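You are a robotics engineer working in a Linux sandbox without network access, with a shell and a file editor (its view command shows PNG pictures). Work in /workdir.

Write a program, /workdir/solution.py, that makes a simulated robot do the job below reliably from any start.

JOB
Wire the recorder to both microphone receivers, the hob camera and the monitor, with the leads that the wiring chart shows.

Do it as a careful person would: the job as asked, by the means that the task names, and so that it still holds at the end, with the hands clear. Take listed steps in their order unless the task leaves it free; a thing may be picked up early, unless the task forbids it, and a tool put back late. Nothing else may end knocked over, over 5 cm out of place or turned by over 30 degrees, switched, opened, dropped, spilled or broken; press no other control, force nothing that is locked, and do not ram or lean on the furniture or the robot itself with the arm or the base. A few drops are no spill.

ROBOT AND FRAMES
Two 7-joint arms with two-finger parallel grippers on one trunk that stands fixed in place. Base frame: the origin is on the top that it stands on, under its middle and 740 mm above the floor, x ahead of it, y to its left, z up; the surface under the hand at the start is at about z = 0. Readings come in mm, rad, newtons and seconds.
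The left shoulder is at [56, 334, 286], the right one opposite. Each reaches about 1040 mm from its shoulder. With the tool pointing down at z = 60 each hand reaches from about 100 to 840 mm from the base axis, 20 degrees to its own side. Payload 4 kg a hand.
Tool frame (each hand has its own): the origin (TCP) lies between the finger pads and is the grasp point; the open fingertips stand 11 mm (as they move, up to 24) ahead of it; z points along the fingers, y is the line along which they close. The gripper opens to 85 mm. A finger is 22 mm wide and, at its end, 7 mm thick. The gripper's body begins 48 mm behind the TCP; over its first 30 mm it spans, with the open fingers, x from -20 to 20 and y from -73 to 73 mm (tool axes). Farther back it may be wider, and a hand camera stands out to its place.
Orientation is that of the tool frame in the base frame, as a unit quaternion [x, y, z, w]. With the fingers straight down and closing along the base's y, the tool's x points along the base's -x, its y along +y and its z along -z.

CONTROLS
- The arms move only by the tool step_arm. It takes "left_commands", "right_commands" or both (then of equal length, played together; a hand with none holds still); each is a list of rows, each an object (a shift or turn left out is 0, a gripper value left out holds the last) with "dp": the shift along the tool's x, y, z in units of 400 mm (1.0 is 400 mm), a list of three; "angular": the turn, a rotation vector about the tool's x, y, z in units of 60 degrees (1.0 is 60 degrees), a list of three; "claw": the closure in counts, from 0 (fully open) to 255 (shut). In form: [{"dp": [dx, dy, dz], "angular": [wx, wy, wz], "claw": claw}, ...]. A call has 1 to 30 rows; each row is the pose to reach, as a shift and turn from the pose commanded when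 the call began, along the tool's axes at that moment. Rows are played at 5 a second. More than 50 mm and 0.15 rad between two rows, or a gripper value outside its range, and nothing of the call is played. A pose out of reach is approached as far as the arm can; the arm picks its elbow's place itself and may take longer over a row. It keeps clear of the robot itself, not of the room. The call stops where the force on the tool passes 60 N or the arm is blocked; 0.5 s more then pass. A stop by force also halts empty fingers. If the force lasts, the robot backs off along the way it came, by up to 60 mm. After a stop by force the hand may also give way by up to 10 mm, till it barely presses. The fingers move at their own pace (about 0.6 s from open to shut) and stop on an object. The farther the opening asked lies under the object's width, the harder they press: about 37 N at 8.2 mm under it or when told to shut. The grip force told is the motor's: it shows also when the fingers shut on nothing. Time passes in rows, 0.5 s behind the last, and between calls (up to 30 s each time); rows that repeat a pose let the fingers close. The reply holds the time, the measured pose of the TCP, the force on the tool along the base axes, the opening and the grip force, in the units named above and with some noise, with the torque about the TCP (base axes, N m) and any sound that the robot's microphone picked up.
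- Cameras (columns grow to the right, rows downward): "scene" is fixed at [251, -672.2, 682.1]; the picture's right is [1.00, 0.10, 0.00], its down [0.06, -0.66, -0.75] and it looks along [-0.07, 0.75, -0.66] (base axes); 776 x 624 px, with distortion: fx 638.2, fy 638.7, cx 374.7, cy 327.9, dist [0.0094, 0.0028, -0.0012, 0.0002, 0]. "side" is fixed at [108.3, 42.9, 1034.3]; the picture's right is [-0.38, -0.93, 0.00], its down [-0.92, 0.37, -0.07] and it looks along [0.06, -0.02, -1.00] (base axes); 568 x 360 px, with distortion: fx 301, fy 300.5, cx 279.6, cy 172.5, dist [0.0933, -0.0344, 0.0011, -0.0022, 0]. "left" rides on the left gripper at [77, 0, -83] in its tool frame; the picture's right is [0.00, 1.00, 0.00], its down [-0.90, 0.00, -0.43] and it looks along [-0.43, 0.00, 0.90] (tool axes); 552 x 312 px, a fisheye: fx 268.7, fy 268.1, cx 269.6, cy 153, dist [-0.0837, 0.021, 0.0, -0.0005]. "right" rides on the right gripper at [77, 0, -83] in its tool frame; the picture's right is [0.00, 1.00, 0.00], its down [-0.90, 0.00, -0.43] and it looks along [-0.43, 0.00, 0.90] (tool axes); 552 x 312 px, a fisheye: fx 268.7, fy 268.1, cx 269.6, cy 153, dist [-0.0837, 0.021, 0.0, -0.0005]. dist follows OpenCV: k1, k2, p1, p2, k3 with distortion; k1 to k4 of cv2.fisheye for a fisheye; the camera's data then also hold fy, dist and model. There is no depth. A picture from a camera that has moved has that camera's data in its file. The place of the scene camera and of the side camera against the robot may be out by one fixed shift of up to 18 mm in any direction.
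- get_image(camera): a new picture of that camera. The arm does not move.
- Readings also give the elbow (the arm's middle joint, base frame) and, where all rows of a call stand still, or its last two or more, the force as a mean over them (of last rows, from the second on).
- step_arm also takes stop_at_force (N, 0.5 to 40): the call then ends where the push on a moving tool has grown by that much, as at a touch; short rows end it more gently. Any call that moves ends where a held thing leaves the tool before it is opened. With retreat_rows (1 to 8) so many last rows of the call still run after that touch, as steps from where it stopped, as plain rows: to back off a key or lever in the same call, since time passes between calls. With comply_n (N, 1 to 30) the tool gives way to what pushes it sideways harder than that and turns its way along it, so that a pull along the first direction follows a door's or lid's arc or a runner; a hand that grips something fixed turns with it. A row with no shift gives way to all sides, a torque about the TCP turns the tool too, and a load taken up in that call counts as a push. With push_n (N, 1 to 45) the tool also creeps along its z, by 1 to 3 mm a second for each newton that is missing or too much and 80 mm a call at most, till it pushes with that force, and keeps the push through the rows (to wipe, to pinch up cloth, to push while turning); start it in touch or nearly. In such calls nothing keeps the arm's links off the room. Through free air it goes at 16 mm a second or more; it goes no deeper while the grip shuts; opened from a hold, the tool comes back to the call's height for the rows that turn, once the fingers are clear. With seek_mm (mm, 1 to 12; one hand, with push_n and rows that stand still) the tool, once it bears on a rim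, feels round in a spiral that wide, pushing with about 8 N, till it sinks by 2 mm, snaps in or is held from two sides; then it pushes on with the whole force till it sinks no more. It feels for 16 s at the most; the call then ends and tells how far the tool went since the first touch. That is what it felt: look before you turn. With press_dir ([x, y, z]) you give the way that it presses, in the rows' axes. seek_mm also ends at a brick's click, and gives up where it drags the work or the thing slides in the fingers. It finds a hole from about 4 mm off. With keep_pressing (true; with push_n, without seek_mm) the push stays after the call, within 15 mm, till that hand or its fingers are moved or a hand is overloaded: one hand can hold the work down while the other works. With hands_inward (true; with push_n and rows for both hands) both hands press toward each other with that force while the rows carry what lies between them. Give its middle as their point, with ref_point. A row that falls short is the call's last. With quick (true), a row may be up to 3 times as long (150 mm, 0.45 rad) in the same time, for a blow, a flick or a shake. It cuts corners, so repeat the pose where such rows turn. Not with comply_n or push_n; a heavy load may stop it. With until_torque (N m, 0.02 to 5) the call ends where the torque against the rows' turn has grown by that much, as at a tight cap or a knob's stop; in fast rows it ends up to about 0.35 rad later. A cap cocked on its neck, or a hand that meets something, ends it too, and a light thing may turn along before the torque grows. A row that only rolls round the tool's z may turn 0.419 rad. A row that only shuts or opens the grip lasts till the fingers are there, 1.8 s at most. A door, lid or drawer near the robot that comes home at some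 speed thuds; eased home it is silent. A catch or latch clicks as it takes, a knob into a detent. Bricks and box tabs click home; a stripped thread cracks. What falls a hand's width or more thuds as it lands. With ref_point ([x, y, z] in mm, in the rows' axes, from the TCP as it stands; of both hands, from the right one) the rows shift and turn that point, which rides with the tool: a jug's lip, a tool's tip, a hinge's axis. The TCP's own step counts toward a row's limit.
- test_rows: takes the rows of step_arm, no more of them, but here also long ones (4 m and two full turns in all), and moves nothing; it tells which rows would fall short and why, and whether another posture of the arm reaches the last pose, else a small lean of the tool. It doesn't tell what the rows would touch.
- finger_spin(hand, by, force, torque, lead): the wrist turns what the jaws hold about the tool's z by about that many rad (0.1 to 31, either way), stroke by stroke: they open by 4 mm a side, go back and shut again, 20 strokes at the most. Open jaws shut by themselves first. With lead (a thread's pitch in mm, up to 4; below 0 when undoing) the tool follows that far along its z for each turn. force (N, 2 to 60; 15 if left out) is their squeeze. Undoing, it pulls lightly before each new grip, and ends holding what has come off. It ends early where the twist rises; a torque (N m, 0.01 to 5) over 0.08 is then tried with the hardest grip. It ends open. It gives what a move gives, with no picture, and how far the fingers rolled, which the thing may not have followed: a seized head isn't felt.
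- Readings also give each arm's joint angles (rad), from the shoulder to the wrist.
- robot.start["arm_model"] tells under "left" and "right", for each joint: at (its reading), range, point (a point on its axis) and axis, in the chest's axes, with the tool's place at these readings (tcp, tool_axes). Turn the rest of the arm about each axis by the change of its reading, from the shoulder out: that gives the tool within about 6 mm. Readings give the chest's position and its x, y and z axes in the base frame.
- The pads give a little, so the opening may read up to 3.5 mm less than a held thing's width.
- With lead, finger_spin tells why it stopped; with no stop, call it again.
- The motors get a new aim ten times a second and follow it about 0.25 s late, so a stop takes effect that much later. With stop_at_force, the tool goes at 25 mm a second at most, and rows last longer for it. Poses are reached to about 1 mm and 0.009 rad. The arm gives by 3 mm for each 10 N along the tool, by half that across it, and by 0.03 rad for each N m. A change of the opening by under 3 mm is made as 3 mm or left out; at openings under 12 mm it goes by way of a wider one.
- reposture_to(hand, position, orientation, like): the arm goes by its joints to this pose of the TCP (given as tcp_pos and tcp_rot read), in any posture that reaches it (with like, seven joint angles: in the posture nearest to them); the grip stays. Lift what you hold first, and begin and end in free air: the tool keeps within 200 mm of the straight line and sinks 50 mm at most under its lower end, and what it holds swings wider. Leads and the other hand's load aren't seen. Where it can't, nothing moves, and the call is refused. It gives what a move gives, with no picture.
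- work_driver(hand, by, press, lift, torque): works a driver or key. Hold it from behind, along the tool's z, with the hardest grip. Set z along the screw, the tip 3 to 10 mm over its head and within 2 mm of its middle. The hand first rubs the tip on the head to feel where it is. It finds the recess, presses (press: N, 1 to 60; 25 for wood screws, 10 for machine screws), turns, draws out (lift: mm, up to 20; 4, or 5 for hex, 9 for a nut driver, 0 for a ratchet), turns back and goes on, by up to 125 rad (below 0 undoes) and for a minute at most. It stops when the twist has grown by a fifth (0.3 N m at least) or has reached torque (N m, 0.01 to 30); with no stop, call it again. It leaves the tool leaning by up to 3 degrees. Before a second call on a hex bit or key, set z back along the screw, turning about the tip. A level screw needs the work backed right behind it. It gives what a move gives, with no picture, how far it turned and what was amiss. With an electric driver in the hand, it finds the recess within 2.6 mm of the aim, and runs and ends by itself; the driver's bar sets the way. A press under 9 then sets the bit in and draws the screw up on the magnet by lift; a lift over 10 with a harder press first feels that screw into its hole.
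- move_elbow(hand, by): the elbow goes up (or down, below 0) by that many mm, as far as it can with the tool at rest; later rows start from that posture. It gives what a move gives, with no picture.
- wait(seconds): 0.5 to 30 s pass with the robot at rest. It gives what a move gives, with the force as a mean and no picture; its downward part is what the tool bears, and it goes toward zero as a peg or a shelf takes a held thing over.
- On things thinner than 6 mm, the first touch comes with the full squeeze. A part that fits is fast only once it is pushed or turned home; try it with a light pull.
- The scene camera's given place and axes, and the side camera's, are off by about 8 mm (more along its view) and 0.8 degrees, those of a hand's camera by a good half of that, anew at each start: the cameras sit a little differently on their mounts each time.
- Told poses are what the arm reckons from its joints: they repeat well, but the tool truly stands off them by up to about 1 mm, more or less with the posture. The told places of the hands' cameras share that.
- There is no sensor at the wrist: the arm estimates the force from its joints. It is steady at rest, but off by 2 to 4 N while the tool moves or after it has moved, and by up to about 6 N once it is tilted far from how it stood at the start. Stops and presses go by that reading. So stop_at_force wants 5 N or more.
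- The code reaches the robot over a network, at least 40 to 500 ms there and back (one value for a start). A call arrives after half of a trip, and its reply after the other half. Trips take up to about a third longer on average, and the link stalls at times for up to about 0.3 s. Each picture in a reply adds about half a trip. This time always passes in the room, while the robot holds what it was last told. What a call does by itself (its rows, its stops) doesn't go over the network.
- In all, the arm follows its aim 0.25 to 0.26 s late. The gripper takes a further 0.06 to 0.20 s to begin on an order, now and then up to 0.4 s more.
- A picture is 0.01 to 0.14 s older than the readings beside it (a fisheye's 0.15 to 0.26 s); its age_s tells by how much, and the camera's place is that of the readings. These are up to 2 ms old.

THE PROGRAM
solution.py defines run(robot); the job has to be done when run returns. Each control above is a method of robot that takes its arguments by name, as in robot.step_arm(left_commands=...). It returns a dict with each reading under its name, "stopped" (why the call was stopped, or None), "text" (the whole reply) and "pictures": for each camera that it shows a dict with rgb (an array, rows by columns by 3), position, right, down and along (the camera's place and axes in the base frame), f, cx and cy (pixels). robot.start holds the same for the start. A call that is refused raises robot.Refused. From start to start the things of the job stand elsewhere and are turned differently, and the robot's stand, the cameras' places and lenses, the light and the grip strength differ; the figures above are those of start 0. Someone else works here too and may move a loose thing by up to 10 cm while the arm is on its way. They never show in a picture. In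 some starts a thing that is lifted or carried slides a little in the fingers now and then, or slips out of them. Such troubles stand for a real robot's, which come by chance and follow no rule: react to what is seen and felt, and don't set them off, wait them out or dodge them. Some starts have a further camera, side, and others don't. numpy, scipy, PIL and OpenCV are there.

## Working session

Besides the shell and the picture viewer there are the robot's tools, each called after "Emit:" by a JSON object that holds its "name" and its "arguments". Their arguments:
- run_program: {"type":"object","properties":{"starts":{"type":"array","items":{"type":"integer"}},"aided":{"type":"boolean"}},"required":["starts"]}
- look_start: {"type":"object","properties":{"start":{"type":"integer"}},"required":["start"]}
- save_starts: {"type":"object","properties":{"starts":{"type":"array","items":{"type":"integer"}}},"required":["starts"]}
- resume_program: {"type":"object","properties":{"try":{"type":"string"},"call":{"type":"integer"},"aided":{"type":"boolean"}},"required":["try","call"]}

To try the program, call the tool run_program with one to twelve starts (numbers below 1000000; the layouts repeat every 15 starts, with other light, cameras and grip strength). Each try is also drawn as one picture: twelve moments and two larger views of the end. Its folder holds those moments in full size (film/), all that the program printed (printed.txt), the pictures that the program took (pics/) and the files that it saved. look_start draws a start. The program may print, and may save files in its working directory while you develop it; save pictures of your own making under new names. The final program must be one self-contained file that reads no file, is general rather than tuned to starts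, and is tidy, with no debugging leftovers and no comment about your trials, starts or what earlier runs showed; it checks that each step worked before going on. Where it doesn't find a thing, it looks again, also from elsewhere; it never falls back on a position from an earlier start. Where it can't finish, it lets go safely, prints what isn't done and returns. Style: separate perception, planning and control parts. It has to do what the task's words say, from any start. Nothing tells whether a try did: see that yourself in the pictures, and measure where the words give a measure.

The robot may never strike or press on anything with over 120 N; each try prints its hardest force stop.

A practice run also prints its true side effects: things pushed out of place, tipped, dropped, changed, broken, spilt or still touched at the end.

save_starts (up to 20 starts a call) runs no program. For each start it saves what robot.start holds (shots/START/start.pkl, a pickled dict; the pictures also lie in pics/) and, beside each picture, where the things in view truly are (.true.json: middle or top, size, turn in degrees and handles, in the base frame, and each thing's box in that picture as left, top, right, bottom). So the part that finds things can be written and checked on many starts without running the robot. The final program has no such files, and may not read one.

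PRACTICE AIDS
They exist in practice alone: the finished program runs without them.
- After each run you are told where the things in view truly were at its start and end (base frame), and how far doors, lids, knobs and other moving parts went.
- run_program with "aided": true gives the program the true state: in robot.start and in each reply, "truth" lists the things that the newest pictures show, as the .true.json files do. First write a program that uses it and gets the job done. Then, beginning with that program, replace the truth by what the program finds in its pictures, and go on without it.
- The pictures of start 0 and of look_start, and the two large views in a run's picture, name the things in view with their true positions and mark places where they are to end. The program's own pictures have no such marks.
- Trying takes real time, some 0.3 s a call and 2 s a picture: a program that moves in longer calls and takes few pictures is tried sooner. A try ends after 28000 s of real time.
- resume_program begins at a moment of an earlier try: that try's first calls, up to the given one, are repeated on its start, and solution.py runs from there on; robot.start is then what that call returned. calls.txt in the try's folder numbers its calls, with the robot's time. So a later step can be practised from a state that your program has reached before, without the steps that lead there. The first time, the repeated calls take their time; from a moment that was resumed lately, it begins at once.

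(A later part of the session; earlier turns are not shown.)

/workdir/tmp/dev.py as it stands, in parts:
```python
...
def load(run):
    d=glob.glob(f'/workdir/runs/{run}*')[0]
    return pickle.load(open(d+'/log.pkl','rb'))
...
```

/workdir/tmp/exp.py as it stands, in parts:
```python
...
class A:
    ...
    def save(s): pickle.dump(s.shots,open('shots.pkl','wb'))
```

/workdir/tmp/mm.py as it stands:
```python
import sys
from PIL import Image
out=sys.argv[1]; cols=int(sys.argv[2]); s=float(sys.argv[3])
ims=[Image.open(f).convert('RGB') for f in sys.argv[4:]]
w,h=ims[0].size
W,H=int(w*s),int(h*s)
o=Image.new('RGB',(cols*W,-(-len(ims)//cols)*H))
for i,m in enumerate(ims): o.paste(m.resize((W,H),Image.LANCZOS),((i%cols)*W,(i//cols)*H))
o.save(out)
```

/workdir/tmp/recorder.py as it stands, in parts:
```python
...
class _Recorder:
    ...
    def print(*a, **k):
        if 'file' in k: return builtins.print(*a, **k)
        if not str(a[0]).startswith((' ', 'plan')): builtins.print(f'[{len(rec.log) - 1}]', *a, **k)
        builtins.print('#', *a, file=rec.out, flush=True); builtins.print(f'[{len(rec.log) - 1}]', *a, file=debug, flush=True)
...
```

```bash
cd /workdir && sed -n 330,535p src/3c_moves.py; cat build.sh; cat tmp/dev.py | head -90
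```

```text
    def _twist(self, plug, name, names):
        """The left one of two plugs is to go to the left socket, or the lead would come to lie in a curl."""
        if self._loose_twin(plug) is None or len(names) < 2:
            return 0
        is_left_socket = name == max(names, key=lambda other: self.sockets[other].pose[1, 3])
        return 0 if self._is_left(plug) == is_left_socket else 2.5

    def _entangling(self, plug, poses):
        """The cost of laying the plug beyond its twin, or where that may get to as the lead drags it along."""
        twin = self._loose_twin(plug)
        if twin is None:
            return 0
        body, radii = plug_balls(plug.shape, poses)
        ahead = twin.pose[:3, 0]
        dragged = ((poses[:, :3, 3] - plug.pose[:3, 3]) @ ahead)[:, None, None] * ahead
        blocks = plug_blocks(twin.shape, twin.pose)
        least = np.min([gap(blocks, body - share * dragged, radii) for share in (0.5, 1)], axis=0)
        return np.interp(least, (0, 20), (3, 0)) + self._crosses(plug, poses)

    # ---- helpers

    def _limit(self, plug):
        """What a move of this plug may cost if it is to beat the best one so far."""
        return self.best.cost - self._out_of_turn(plug) if self.best else np.inf

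    def _loose(self, but):
        return [part for plug in self.table.plugs if plug is not but for part in plug_blocks(plug.shape, plug.pose)]

    def _cables_over(self, plug, height):
        cables = self.table.cable_points(without=plug)
        return cables[cables[:, 2] > height]

    # ---- paths

    @staticmethod
    def _approach(grasps):
        """From where the camera has a good view of the spot down to the grasp."""
        above = shift(z=16) @ grasps.grasp
        return [shift(-share * grasps.aside, 0, share * 32) @ above @ shift(z=-share * 48)
                for share in (1, 0.5, 0)] + [grasps.grasp]

    def _slide_out(self, plug, height):
        """The least shift after which the plug can rise to the height without scraping along anything or
        lifting a cable on its nose, and the cost of what remains of that."""
        length, angle = grid((0, 5, 10, 20, 30, 42), rad(np.arange(0, 360, 30)))
        offsets = length[:, None] * np.column_stack([np.cos(angle), np.sin(angle)])
        rising = shift(*offsets.T[..., None], np.linspace(0, height - plug.pose[2, 3], 7)) @ plug.pose
        balls, radii = plug_balls(plug.shape, rising)
        cover = level_gap(self._cables_over(plug, 5), balls[:, 0, 2:], radii[2:], most=3)
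        pushed = gap(self._loose(but=plug), balls[:, 0], radii + 8, most=0)
        best = np.argmax(gap(self.solid, balls, radii, most=9).min(axis=1) + 0.6 * cover + 0.2 * pushed - 0.05 * length)
        return offsets[best], length[best] / 40 + np.interp(cover[best], (-3, 1), (8, 0))

    def _carry(self, plug, options, goal):
        """Poses of a held plug that gets clear, rises, and swings to the goal in a slight bow; adds their cost."""
        offset, cover_cost = self._slide_out(plug, options.height.max(initial=0))
        first, last = options.anchor[:, :2, 3] + offset, goal[..., :2, 3]
        heading, low = heading_of(options.anchor), plug.pose[2, 3]
        swing = wrap(heading_of(goal) - heading)
        poses = [shift(*first.T, z) @ turn("z", heading) for z in (low + 4, (low + options.height) / 2)]
        for share in np.linspace(0, 1, 10):
            x, y = (first + share * (last - first)).T
            poses.append(shift(x - options.bulge * np.sin(np.pi * share), y, options.height)
                         @ turn("z", heading + share * swing) @ turn("x", share * options.roll))
        balls, radii = plug_balls(plug.shape, np.stack(poses[1:], axis=1))
        cost = cover_cost + shortfall(gap(self.solid, balls, radii).min(axis=1, initial=60), 2, 8, 0.5)
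        for height in np.unique(options.height):
            these = options.height == height
            crossing = level_gap(self._cables_over(plug, height - 12), balls[these, 3:, 1::2], 14, most=5).min(axis=1)
            cost[these] += np.interp(crossing, (-6, 5), (1.5, 0))
        options["cost"] = options.cost + cost
        return poses

    def _into_socket(self, plug, grasps, name, names):
        shape, socket = plug.shape, self.sockets[name]
        options = grasps.pick((np.abs(grasps.askew) < rad(35)) & (grasps.lean > rad(-5)) & (grasps.along < 5)).times(
            roll=rad([0, -15, 15, -30, 30] if shape.round else [0]), bulge=(0, 40, -35, 80), aside=(0, 35),
            height=(CARRY_HEIGHT,))
        options["cost"] = (options.cost + 1.6 * np.abs(options.roll) + np.abs(options.bulge) / 130 + options.aside / 150
                           + np.linalg.norm(socket.pose[:2, 3] - plug.place) / 300 + self._twist(plug, name, names)
                           + 2 * (np.abs(options.askew) > rad(20)) + 6 * (not plug.sure))
        options = options.cheapest(1500, self._limit(plug))
        before = socket.pose @ shift(-BODY_HALF - shape.tip_length - STAND_OFF)
        entering = [pose @ turn("x", options.roll) for pose in (before, socket.pose @ shift(-BODY_HALF))]
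        return self._with_path(options, self._carry(plug, options, before) + entering)

    def _out_and_in(self, plug, grasps):
        options = grasps.pick((grasps.askew == 0) & (grasps.lean > rad(-5)) & (grasps.along < 5)).times(aside=(0, 35))
        home = self.sockets[plug.socket].pose @ shift(-BODY_HALF)
        return self._with_path(options, [home @ shift(-plug.shape.tip_length - STAND_OFF), home])

    def _with_path(self, options, plug_poses):
        options["path"] = np.stack(self._approach(options) + [pose @ options.held for pose in plug_poses], axis=1)
        options["release"] = options.width + 12
        options["tether"] = np.full(len(options), CABLE_LENGTH + RELIEF)
        return options

    def _can_insert(self, side, name, held):
        """Whether the arm has a posture in which it holds a plug so before the socket."""
        arm, socket = self.room.arms[side], self.sockets[name]
        rolls = turn("x", rad([-25, 0, 25] if socket.shape.round else [0]))
        poses = socket.pose @ shift(-BODY_HALF - socket.shape.tip_length - STAND_OFF) @ rolls @ held
        postures = arm.postures_for(poses[arm.in_reach(poses)])[2]
        return len(postures) > 0 and (self.room.link_gap(side, postures, []) > 15).any()

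    def _readiness(self, plug, poses, names):
        """What it would cost to take the plug from each of the poses to one of the sockets, roughly."""
        shape, loose = self.table.shapes[plug.colour], self._loose(but=plug)
        body, radii = plug_balls(shape, poses)
        cheapest = 11 - gap(self.solid, body, radii, most=100) / 30
        for lean in rad([0, 10, 25]):
            held = shift(-4) @ hold(shape.height / 2, lean)
            grasps = poses @ held
            balls = hand_balls(grasps, shape.width + 13)
            cost = (tilt_cost(lean) + shortfall(gap(self.solid, balls, HAND_RADII), 4, 35, 2.5)
                    + shortfall(gap(loose, balls[:, TIPS], HAND_RADII[TIPS]), 2, 25, 2))
            for (side, arm), name in itertools.product(self.room.arms.items(), names):
                if self._can_insert(side, name, held):
                    margin = np.minimum(arm.reach_margin(grasps), arm.reach_margin(shift(z=48) @ grasps @ shift(z=-48)))
                    far = np.linalg.norm(poses[:, :2, 3] - self.sockets[name].pose[:2, 3], axis=1) / 500
                    cheapest = np.minimum(cheapest, cost + far + np.interp(margin, (-150, 0, 20), (8, 3.5, 0)))
        cover = level_gap(self.table.cable_points(without=plug), body, radii + np.array([3, 14, 8, 0, 0, 0]), most=15)
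        return (cheapest + shortfall(gap(self.solid + loose, body, radii), 2, 15, 1)
                + np.interp(cover, (-8, 2, 15), (5, 1.2, 0)) + np.interp(gap(self.lanes, body, radii), (-5, 20), (8, 0))
                + np.interp(poses[:, 0, 3], (20, 50, 90), (20, 4, 0))
                + 0.8 * np.maximum(np.abs(heading_of(poses)) - 1.6, 0)
                + self._entangling(plug, poses) + self._retracing(plug, poses))

    def _retracing(self, plug, poses):
        """The cost of laying the plug much as it lies now, or as it has lain to no avail."""
        ends = np.array([plug.pose, *self.dead_ends[plug.colour]])
        apart = np.hypot(np.linalg.norm(poses[:, None, :2, 3] - ends[:, :2, 3], axis=2),
                         50 * wrap(heading_of(poses)[:, None] - heading_of(ends)))
        return np.interp(apart, (15, 55), (2.5, 0)).sum(axis=1)

    def _to_better_place(self, plug, grasps, names):
        """Lays the plug down elsewhere.

        One on its edge is rolled so far that it falls flat when it is let go, and best
        with its lead stretched out, as a cable in tight bends would stand it up again.
        """
        on_edge, twin = plug.shape is VIDEO_ON_EDGE, self.table.twin(plug)
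        x, y, swing = grid(self.table.ground.front - np.arange(60, 201, 20), np.arange(-200, 201, 20),
                           rad(np.arange(-100, 101, 20)))
        height = plug.shape.height / 2 + 2 * on_edge
        goals = shift(x, plug.place[1] + y, height) @ turn("z", heading_of(plug.pose) + swing)
        distance = np.linalg.norm(goals[:, :2, 3] - plug.place, axis=1)
        places = Options(goal=goals, cost=self._readiness(plug, goals, names) + distance / 100 + 0.6 * np.abs(swing))
        if on_edge and twin and twin.socket:
            stretch = np.linalg.norm(goals[:, :2, 3] - twin.place, axis=1)
            places["cost"] = places.cost + np.maximum(330 - stretch, 0) / 60
        places = places.cheapest(200)
        options = grasps.times(choice=np.arange(len(places)), roll=rad([-48, 48] if on_edge else [0]), bulge=(0,),
                               aside=(0, 35), height=(36, CARRY_HEIGHT))
        options["cost"] = (self.DETOUR + options.cost - 0.5 * options.awkward + places.cost[options.choice]
                           + options.aside / 150 + (options.height - 36) / 100)
        options = options.cheapest(6000, self._limit(plug))
        goal = places.goal[options.choice]
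        return self._with_path(options, self._carry(plug, options, goal) + [goal @ turn("x", options.roll)])

    def _rate_pulls(self, plug, index, pulls, names):
        """What each of the pulls at a point of the plug's cable is worth, by where and past what it brings the plug.

        A short piece of cable is stiff enough to take the plug along sideways or to push it; a long one only draws it.
        """
        back, length = unit(plug.cable[index] - plug.place), index * CABLE_STEP + BODY_HALF + RELIEF
        drawn = np.maximum(pulls @ back, 0)[:, None]
        stiffness = np.interp(length, (80, 130, 190), (0.95, 0.8, 0.4))
        moved = np.maximum(drawn - 20, 0) * back + stiffness * (pulls - drawn * back)
        passed = shift(*(moved.T[..., None] * np.linspace(0, 1, 7))) @ plug.pose
        gaps = gap(self.solid + self._loose(but=plug), *plug_balls(plug.shape, passed), most=3)
        return (self._readiness(plug, passed[:, -1], names) + np.interp(gaps[:, 0] - gaps.min(axis=1), (0, 8), (0, 4))
                + np.linalg.norm(pulls - moved, axis=1) / 40 + np.maximum(-unit(pulls) @ back, 0) * length / 30)

    def _tows(self, plug, grasps, names):
        grasps = grasps.cheapest(None)
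        grasps = grasps.pick(np.array([np.sum(grasps.index[:k] == index) < 5 for k, index in enumerate(grasps.index)]))
        length, angle = grid((50, 75, 100, 135, 170), rad(np.arange(0, 360, 15)))
        pulls = length[:, None] * np.column_stack([np.cos(angle), np.sin(angle)])
        indices, of_grasp = np.unique(grasps.index, return_inverse=True)
        rating = np.array([self._rate_pulls(plug, index, pulls, names) for index in indices])
        options = Options(grasps, row=of_grasp).times(choice=np.arange(len(pulls)), aside=(0, 35), release=(36,))
        options["cost"] = (self.DETOUR + options.cost + rating[options.row, options.choice]
                           + length[options.choice] / 150 + options.aside / 150)
        options = options.cheapest(4000, self._limit(plug))
        pull = pulls[options.choice]
        lifted = [shift(*(share * pull).T, TOW_LIFT) @ options.grasp for share in np.linspace(0, 1, 7)]
        tips = place(np.stack(lifted[1:], axis=1), [[0, 0, FINGERTIP]])[:, :, 0]
        crossing = level_gap(self._cables_over(plug, TOW_LIFT - 3), tips, 16, most=5)
        options["cost"] = options.cost + np.interp(crossing, (-6, 5), (4, 0)) * (1 + np.maximum(-pull[:, 0], 0) / 50)
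        options["path"] = np.stack(self._approach(options) + lifted + [shift(z=2 - TOW_LIFT) @ lifted[-1]], axis=1)
        options["tether"] = CABLE_LENGTH - options.index * CABLE_STEP
        return options

    # ---- the choice

    def _consider(self, plug, options, name=None):
        """Checks the options, the cheapest first, until none of the rest can beat the best move so far."""
        options = options.cheapest(None)
        reachable = np.array([self.room.arms[side].in_reach(options.path).all(axis=1) for side in self.starts])
        options = options.pick(reachable.any(axis=0))
        for first in range(0, len(options), 60):
            some = options.pick(slice(first, first + 60))
            if some.cost[0] + 0.5 >= self._limit(plug):
                return
#!/bin/bash
# usage: build.sh [extra files appended for development]
cd /workdir; cat src/[1-5]*.py > tmp/main.py; cat tmp/main.py "$@" > solution.py; python -m py_compile solution.py && wc -l solution.py
import pickle,time,sys,glob,os
os.system(f'cat /workdir/src/[1-5]*.py > /workdir/tmp/m{os.getpid()}.tmp; mv /workdir/tmp/m{os.getpid()}.tmp /workdir/tmp/main.py')
sys.path.insert(0,'/workdir/tmp')
from main import *
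import main
np.set_printoptions(precision=2,suppress=True,linewidth=180)
def load(run):
    d=glob.glob(f'/workdir/runs/{run}*')[0]
    return pickle.load(open(d+'/log.pkl','rb'))
def tool(r,s): return frame(r[s+'_tcp_pos'],Rotation.from_quat(r[s+'_tcp_rot']).as_matrix())
def pictures(log):
    out={}; last=log[0][2]; cams={s:Camera(last['pictures'][s],tool(last,s)) for s in SIDES}
    for i,(n,kw,r) in enumerate(log):
        if n=='get_image':
            s=kw['camera']; p=Picture(r['pictures'][s]['rgb'],cams[s],tool(last,s)); p.reading=last; p.n=i; p.side=s; out[i]=p
        elif isinstance(r,dict) and 'clock' in r: last=r
    return out
def truth(start):
    import json
    T={}
    for f in glob.glob(f'/workdir/shots/{start%15}/pics/*.true.json'):
        for t in json.load(open(f))['things']:
            if 'plug' in t['name']:
                h=rad(t['yaw']+90); back=10 if 'jack' in t['name'] else -0.5
                T[(t['name'].split()[0],t['centre'][0]-back*np.cos(h),t['centre'][1]-back*np.sin(h))]=wrap(h)
    return [(*k,v) for k,v in T.items()]
def show(ims,cols,scale=1,gain=1.0):
    from mont import mont
    mont([np.ascontiguousarray(np.clip(i,0,255).astype(np.uint8)[...,::-1] if i.ndim==3 else np.dstack([np.clip(i,0,255).astype(np.uint8)]*3)) for i in ims],cols,scale,'/workdir/tmp/v.png',gain)
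def surveyed(run):
    P=list(pictures(load(run)).values())
    k=[i for i,p in enumerate(P) if i>5 and p.eye[2]>350 and abs(p.tool[2,2])>.95][0]
    S=[p for p in P[:k] if abs(p.tool[2,2])>.62]
    d=glob.glob(f'/workdir/runs/{run}*')[0]+'/survey.pkl'
    if os.path.exists(d):
        cams,poses=pickle.load(open(d,'rb'))
        for p in P: p.camera.mount,p.camera.ground=cams[p.side]
        return P,{n:Socket(JACK if r else VIDEO,T,[]) for n,(r,T) in poses.items()}
    N=name_sockets(locate_sockets([s for p in S for s in find_plates(p)])); measure_ground(S,N)
    pickle.dump(({p.side:(p.camera.mount,p.camera.ground) for p in P},{n:(s.shape.round,s.pose) for n,s in N.items()}),open(d,'wb'))
    return P,N
def draw(p,blocks,k=3,gain=1.6):
    im=np.clip(cv2.resize(p.rgb,None,fx=k,fy=k,interpolation=cv2.INTER_CUBIC)*gain,0,255).astype(np.uint8)
    for x,y,top,hx,hy,r,h,bot in blocks:
        if hy>500: continue
        T=shift(x,y,0)@turn('z',h); hx+=r; hy+=r
        c=np.array([[-hx,-hy],[hx,-hy],[hx,hy],[-hx,hy],[-hx,-hy]])
        L=[(np.r_[a,top],np.r_[b,top]) for a,b in zip(c,c[1:])]+[(np.r_[a,max(bot,0)],np.r_[a,top]) for a in c[[0,3]]]
        for a,b in L:
            cv2.polylines(im,[np.int32((p.project(place(T,np.linspace(a,b,10)))+.5)*k-.5)],False,(255,0,255),1)
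    return im
SH=dict(red=JACK,blue=JACK,yellow=VIDEO,green=VIDEO); ROWS=dict(zip(SH,CHART_ROWS))
def describe(m):
    if m is None: return 'NONE'
    g=m.path[GRASP]; e=m.path[-1]; hd=lambda T:np.degrees(np.arctan2(-T[0,1],T[1,1])+0)
    return f"{m.cost:.1f} {m.side} {'cable' if m.width<6 else 'body'} plug{m.plug.place.round()} h{np.degrees(heading_of(m.plug.pose)):.0f} spot{m.spot.round()} hand{hd(g):.0f} tilt{np.degrees(np.arcsin(-g[2,0])):.0f} open{m.opening:.0f} -> {m.socket or e[:2,3].round()} h{hd(e):.0f} q{m.posture.round(1)}"
```

```bash
cd /workdir && for r in 025_start66 026_start81 027_start96 028_start156 029_start186 036_start306 039_start456 040_start486; do ls runs/$r/film/11_*; done > tmp/l.txt; python3 - <<'E'
from PIL import Image
fs=open('/workdir/tmp/l.txt').read().split()
o=Image.new('RGB',(4*400,2*400))
for i,f in enumerate(fs):
    im=Image.open('/workdir/'+f).convert('RGB'); 
    w,h=im.size
    c=im.crop((int(.33*w),int(.38*h),int(.33*w)+340,int(.38*h)+340)).resize((400,400),Image.LANCZOS)
    o.paste(c,((i%4)*400,(i//4)*400))
o.save('/workdir/tmp/v6.png')
E
cat tmp/recorder.py; cat tmp/describe.py; cat tmp/sf.py
```

```text
# ---- development only: records every call
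import pickle as _pickle, time as _time, traceback as _traceback
_plain_run = run
class _Recorder:
    def __init__(s, robot):
        s._robot = robot; s.start = robot.start; s.Refused = robot.Refused; s.log = [('start', {}, robot.start)]
        s.out = open('trace.txt', 'w'); s.cpu = _time.process_time()
    def __getattr__(s, name):
        def call(**kw):
            cpu = _time.process_time() - s.cpu
            try:
                r = getattr(s._robot, name)(**kw)
            except s.Refused as e:
                s.log.append((name, kw, str(e))); print(len(s.log) - 1, name, 'REFUSED', e, file=s.out, flush=True); raise
            s.log.append((name, kw, r)); s.cpu = _time.process_time()
            h = kw.get('hand') or kw.get('camera') or ('left' if 'left_commands' in kw else 'right')
            opts = {k: v for k, v in kw.items() if k in ('stop_at_force', 'push_n', 'seek_mm')}
            extra = {k: str(v)[:90] for k, v in r.items() if not k.startswith(('left_', 'right_', 'chest', 'left joints', 'right joints', 'taken')) and k not in ('text', 'clock', 'stopped', 'pictures', 'truth', 'stops so far')}
            print(len(s.log) - 1, name[:6], h[0], r.get('clock', ''), f'cpu{cpu:.1f}' if cpu > 0.5 else '', opts or '', r.get(h + '_tcp_pos', ''), r.get(h + '_wrist_force', ''), r.get(h + '_width', ''), extra or '',
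                  r['text'][:150] if name == 'test_rows' else '', file=s.out, flush=True)
            return r
        return call
def run(robot):
    global print
    import builtins
    rec = _Recorder(robot); debug = open('debug.txt', 'w')
    def print(*a, **k):
        if 'file' in k: return builtins.print(*a, **k)
        if not str(a[0]).startswith((' ', 'plan')): builtins.print(f'[{len(rec.log) - 1}]', *a, **k)
        builtins.print('#', *a, file=rec.out, flush=True); builtins.print(f'[{len(rec.log) - 1}]', *a, file=debug, flush=True)
    try:
        _plain_run(rec)
    except Exception:
        print(_traceback.format_exc())
    finally:
        _pickle.dump(rec.log, open('log.pkl', 'wb'))


def describe(m):
    if m is None: return 'NONE'
    g=m.path[GRASP]; e=m.path[-1]; hd=lambda T:np.degrees(np.arctan2(-T[0,1],T[1,1])+0)
    return f"{m.cost:.1f} {m.side[0]} {m.plug.colour} {'cable' if m.width<6 else 'pin' if m.width<7 else 'edge' if m.width==12 else 'ENDS' if m.width>40 else 'body'} plug{m.plug.place.round()} h{np.degrees(heading_of(m.plug.pose)):.0f} spot{m.spot.round()} hand{hd(g):.0f} tilt{np.degrees(np.arcsin(-g[2,0])):.0f} open{m.opening:.0f} -> {m.socket or e[:2,3].round()} h{hd(e):.0f}"
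# sf.py run n n n ... : show full pictures
from dev import *
P=pictures(load(sys.argv[1])); ns=[int(a) for a in sys.argv[2:]]
def near(n): return P[min(P,key=lambda k:abs(k-n))]
print([near(n).n for n in ns])
show([near(n).rgb[:200,30:510] for n in ns],2,1.35,1.4)
```

View /workdir/tmp/v6.png

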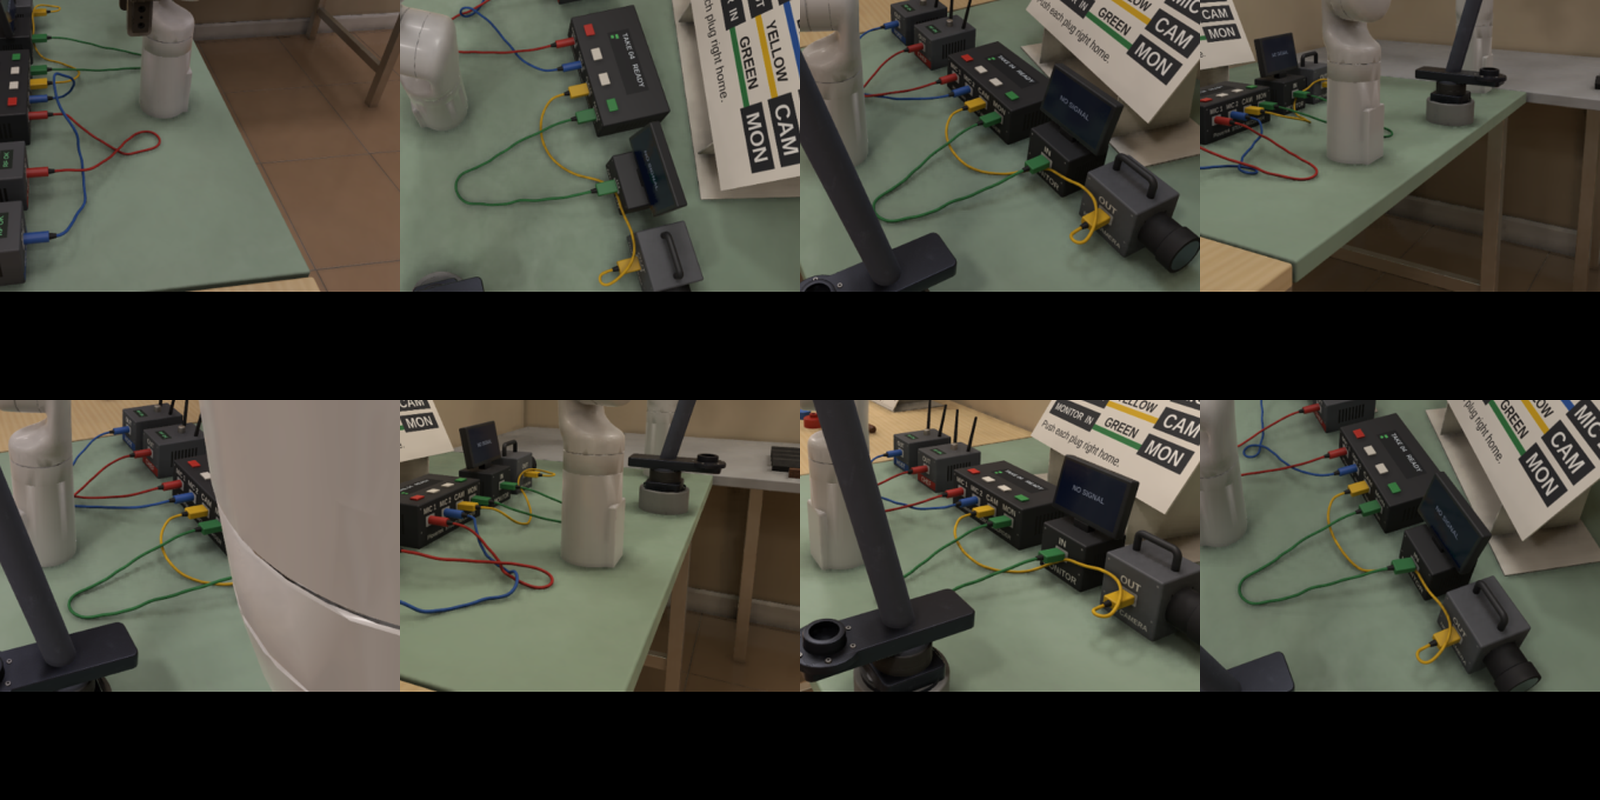

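```bash
cd /workdir && ls runs/040_start486/pics/*.png | sed 's/.*\///' | sort -n | tr '\n' ' '; echo; ls runs/036_start306 runs/037_start306 runs/027_start96 runs/029_start186; cat runs/036_start306/debug.txt | cut -c1-200 | head -80
```

```text
000_left.png 000_right.png 000_scene.png 000_side.png 014_right.png 028_left.png 036_left.png 044_left.png 050_left.png 057_left.png 066_left.png 077_right.png 080_right.png 084_right.png 097_left.png 106_left.png 116_right.png 142_left.png 146_left.png 154_left.png 177_left.png 181_left.png 187_left.png 190_left.png 210_left.png 216_left.png 220_left.png 225_left.png 243_left.png 246_left.png 251_left.png 260_left.png 272_left.png 275_left.png 279_left.png 284_left.png 304_left.png 308_left.png 313_left.png 323_left.png 341_right.png 349_left.png 353_left.png 359_left.png 368_left.png 380_left.png 384_left.png 388_left.png 395_left.png 415_left.png 419_left.png 426_left.png 437_left.png 449_left.png 453_left.png 460_left.png 467_right.png 486_right.png 494_left.png 499_left.png 509_left.png 524_left.png 528_left.png 531_left.png 539_left.png 557_left.png 561_left.png 571_right.png 595_left.png 599_left.png 608_right.png 633_left.png 644_left.png 653_right.png 674_right.png 683_left.png 691_right.png 712_right.png 719_left.png 728_right.png 749_right.png 756_left.png 764_right.png 786_right.png 794_left.png 802_right.png 824_right.png 832_left.png 840_right.png 859_right.png 867_left.png 876_right.png 885_right.png 900_right.png 909_left.png 917_left.png 924_left.png 933_left.png 944_left.png 948_left.png 953_left.png 963_right.png 972_right.png 983_right.png 987_right.png 992_right.png 1005_left.png 1012_left.png 1022_left.png 1039_left.png 1046_left.png 1051_left.png 1058_left.png 1065_left.png 1069_left.png 1077_left.png 
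runs/027_start96:
calls.txt
debug.txt
film
film.png
log.pkl
pics
printed.txt
solution.py
trace.txt

runs/029_start186:
calls.txt
film
film.png
pics
printed.txt
solution.py

runs/036_start306:
calls.txt
film
film.png
pics
printed.txt
solution.py

runs/037_start306:
calls.txt
debug.txt
film
film.png
log.pkl
pics
printed.txt
solution.py
trace.txtcat: runs/036_start306/debug.txt: No such file or directory
```

```bash
cd /workdir && P=runs/040_start486/pics && python3 tmp/mm.py tmp/v486.png 3 0.95 $P/449_left.png $P/467_right.png $P/486_right.png $P/499_left.png $P/509_left.png $P/524_left.png $P/539_left.png $P/557_left.png $P/571_right.png $P/595_left.png $P/599_left.png $P/608_right.png $P/633_left.png $P/644_left.png $P/653_right.png; cat runs/037_start306/debug.txt | cut -c1-200 | head -60;  cat runs/027_start96/debug.txt | cut -c1-200 | tail -30
```

```text
[138] The blue lead: something lies in the place that was to be free.
[578] All four leads are plugged in at both ends.
[473]    width 21.3
[476]    in hand 2.0
[477]    touch [-9.   0.6  1. ]
[478]    seek [-0.9  0.4  1.7] 2.2 True
[488]    inspect CAM 0.5
[500] plan 2.9 l green body plug[168. 190.] h101 spot[168. 187.] hand101 tilt15 open34 -> MONITOR h-0
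[507]   -> 1.8 l green body plug[167. 191.] h101 spot[168. 189.] hand101 tilt15 open34 -> MONITOR h-0
[511]    height 0.2
[513]    width 21.3
[516]    in hand -0.5
[517]    touch [-7.6  1.  -1.5]
[518]    seek [ 1.4  1.  -1.2] 0.9 True
[524]    inspect MONITOR 1.5
[532] plan 3.1 r green body plug[121. 181.] h99 spot[122. 177.] hand99 tilt10 open34 -> MON h-0
[541]   -> 0.7 r green body plug[121. 184.] h99 spot[121. 180.] hand99 tilt10 open34 -> MON h-0
[545]    height -0.1
[547]    width 20.7
[550]    in hand -2.0
[551]    touch [-5.2  0.4 -1.2]
[552]    seek [ 1.7  0.8 -1. ] 1.3 True
[558]    inspect MON 0.5
[562]    inspect CAMERA 1.0
[562]    inspect MONITOR 1.5
[566]    inspect MON 0.5
[566]    inspect CAM 0.5
[566]    inspect MIC 2 0.5
[566]    inspect MIC 1 0.5
[576]    inspect CHEF 1.0
[576]    inspect HOST 1.0
[581] All four leads are plugged in at both ends.
```

View /workdir/tmp/v486.png

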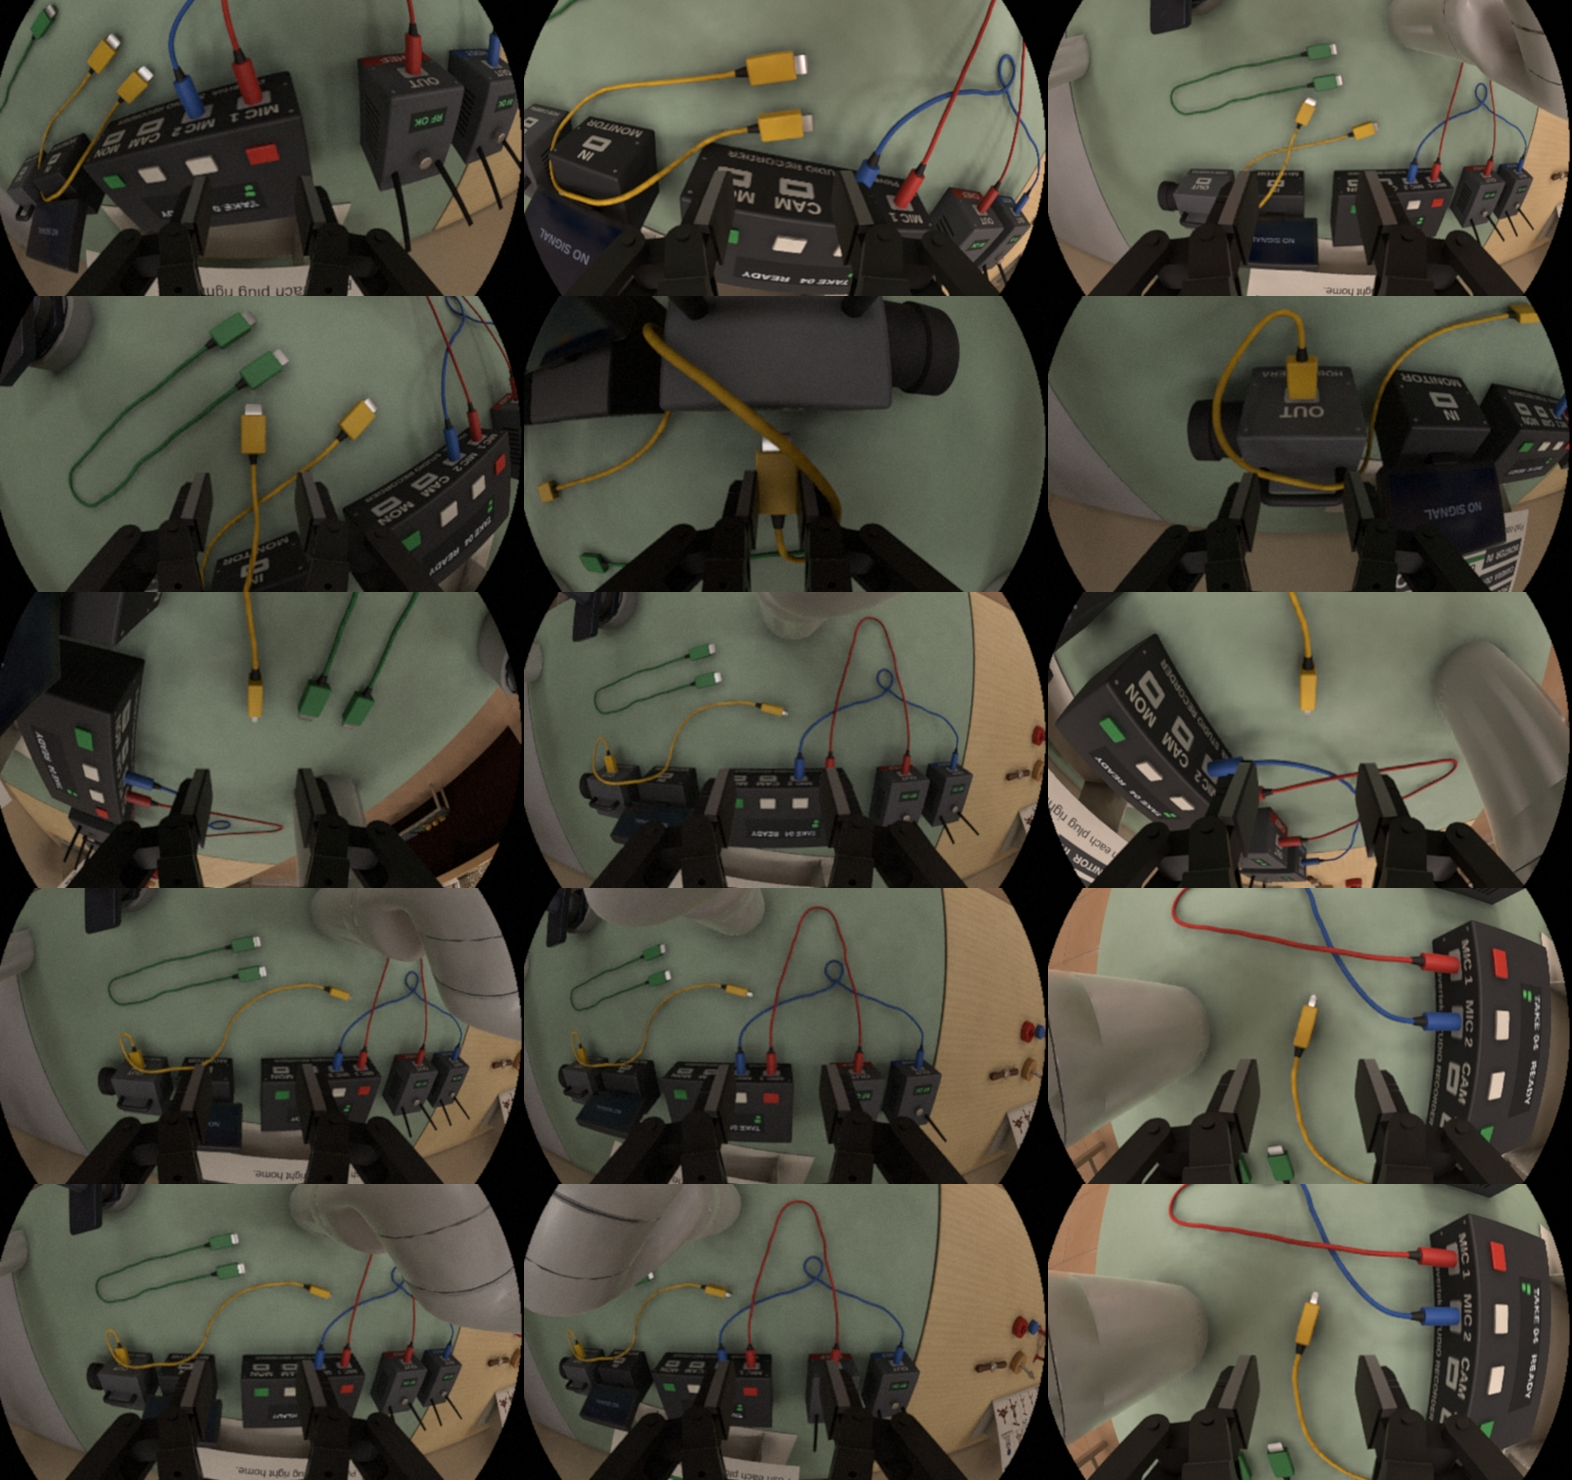

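```bash
cd /workdir && ls runs/040_start478/pics/*.png | sed 's/.*\///' | sort -n | tail -34 | tr '\n' ' '; python3 - <<'E'
import json,glob
for s in range(15):
    T={}
    for f in glob.glob(f'/workdir/shots/{s}/pics/*.true.json'):
        for t in json.load(open(f))['things']:
            if 'lead' in t['name']: T[t['name']]=(t['centre'],t.get('size'))
    print(s,{k.split()[0]:[round(x) for x in v[0]] for k,v in T.items() if v[0][2]>8})
E
ls runs/*/log.pkl | python3 -c "
import sys,re
for l in sys.stdin:
    m=re.match(r'runs/(\d+)_start(\d+)',l)
    if int(m[2])%15 in (4,6,10,7) : print(m[0],int(m[2])%15,end='; ')
"
```

```text
364_left.png 367_left.png 372_left.png 382_left.png 406_left.png 409_left.png 415_left.png 424_left.png 447_left.png 451_left.png 456_left.png 475_right.png 478_right.png 486_left.png 496_left.png 507_left.png 510_left.png 514_left.png 518_left.png 523_left.png 541_left.png 544_left.png 547_left.png 565_left.png 568_left.png 571_left.png 589_left.png 596_right.png 603_left.png 613_left.png 625_left.png 628_left.png 633_left.png 639_left.png 0 {}
1 {}
2 {}
3 {}
4 {'yellow': [296, -121, 34]}
5 {}
6 {'yellow': [312, 138, 34]}
7 {}
8 {}
9 {}
10 {'blue': [327, 207, 36]}
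11 {}
12 {}
13 {}
14 {}
runs/013_start10 10; runs/013_start4 4; runs/013_start6 6; runs/021_start19 4; runs/021_start21 6; runs/022_start10 10; runs/022_start7 7; runs/023_start37 7; runs/024_start36 6; runs/024_start49 4; runs/024_start55 10; runs/025_start64 4; runs/025_start66 6; runs/025_start67 7; runs/025_start70 10; runs/026_start79 4; runs/026_start81 6; runs/027_start82 7; runs/027_start85 10; runs/027_start96 6; runs/037_start306 6; 
```

```bash
cd /workdir && P=runs/040_start478/pics && python3 tmp/mm.py tmp/v478.png 3 0.85 $P/456_left.png $P/475_right.png $P/486_left.png $P/496_left.png $P/507_left.png $P/518_left.png $P/523_left.png $P/547_left.png $P/571_left.png $P/603_left.png $P/613_left.png $P/625_left.png; python3 tmp/mm.py tmp/vend.png 4 0.8 $(for r in 039_start450 039_start451 039_start452 039_start453 039_start454 039_start455 039_start457 039_start458 039_start459 039_start460 039_start461 040_start462 040_start463 040_start464 040_start478 040_start479; do ls runs/$r/film/11_*; done)
```

```text
(no output)
```

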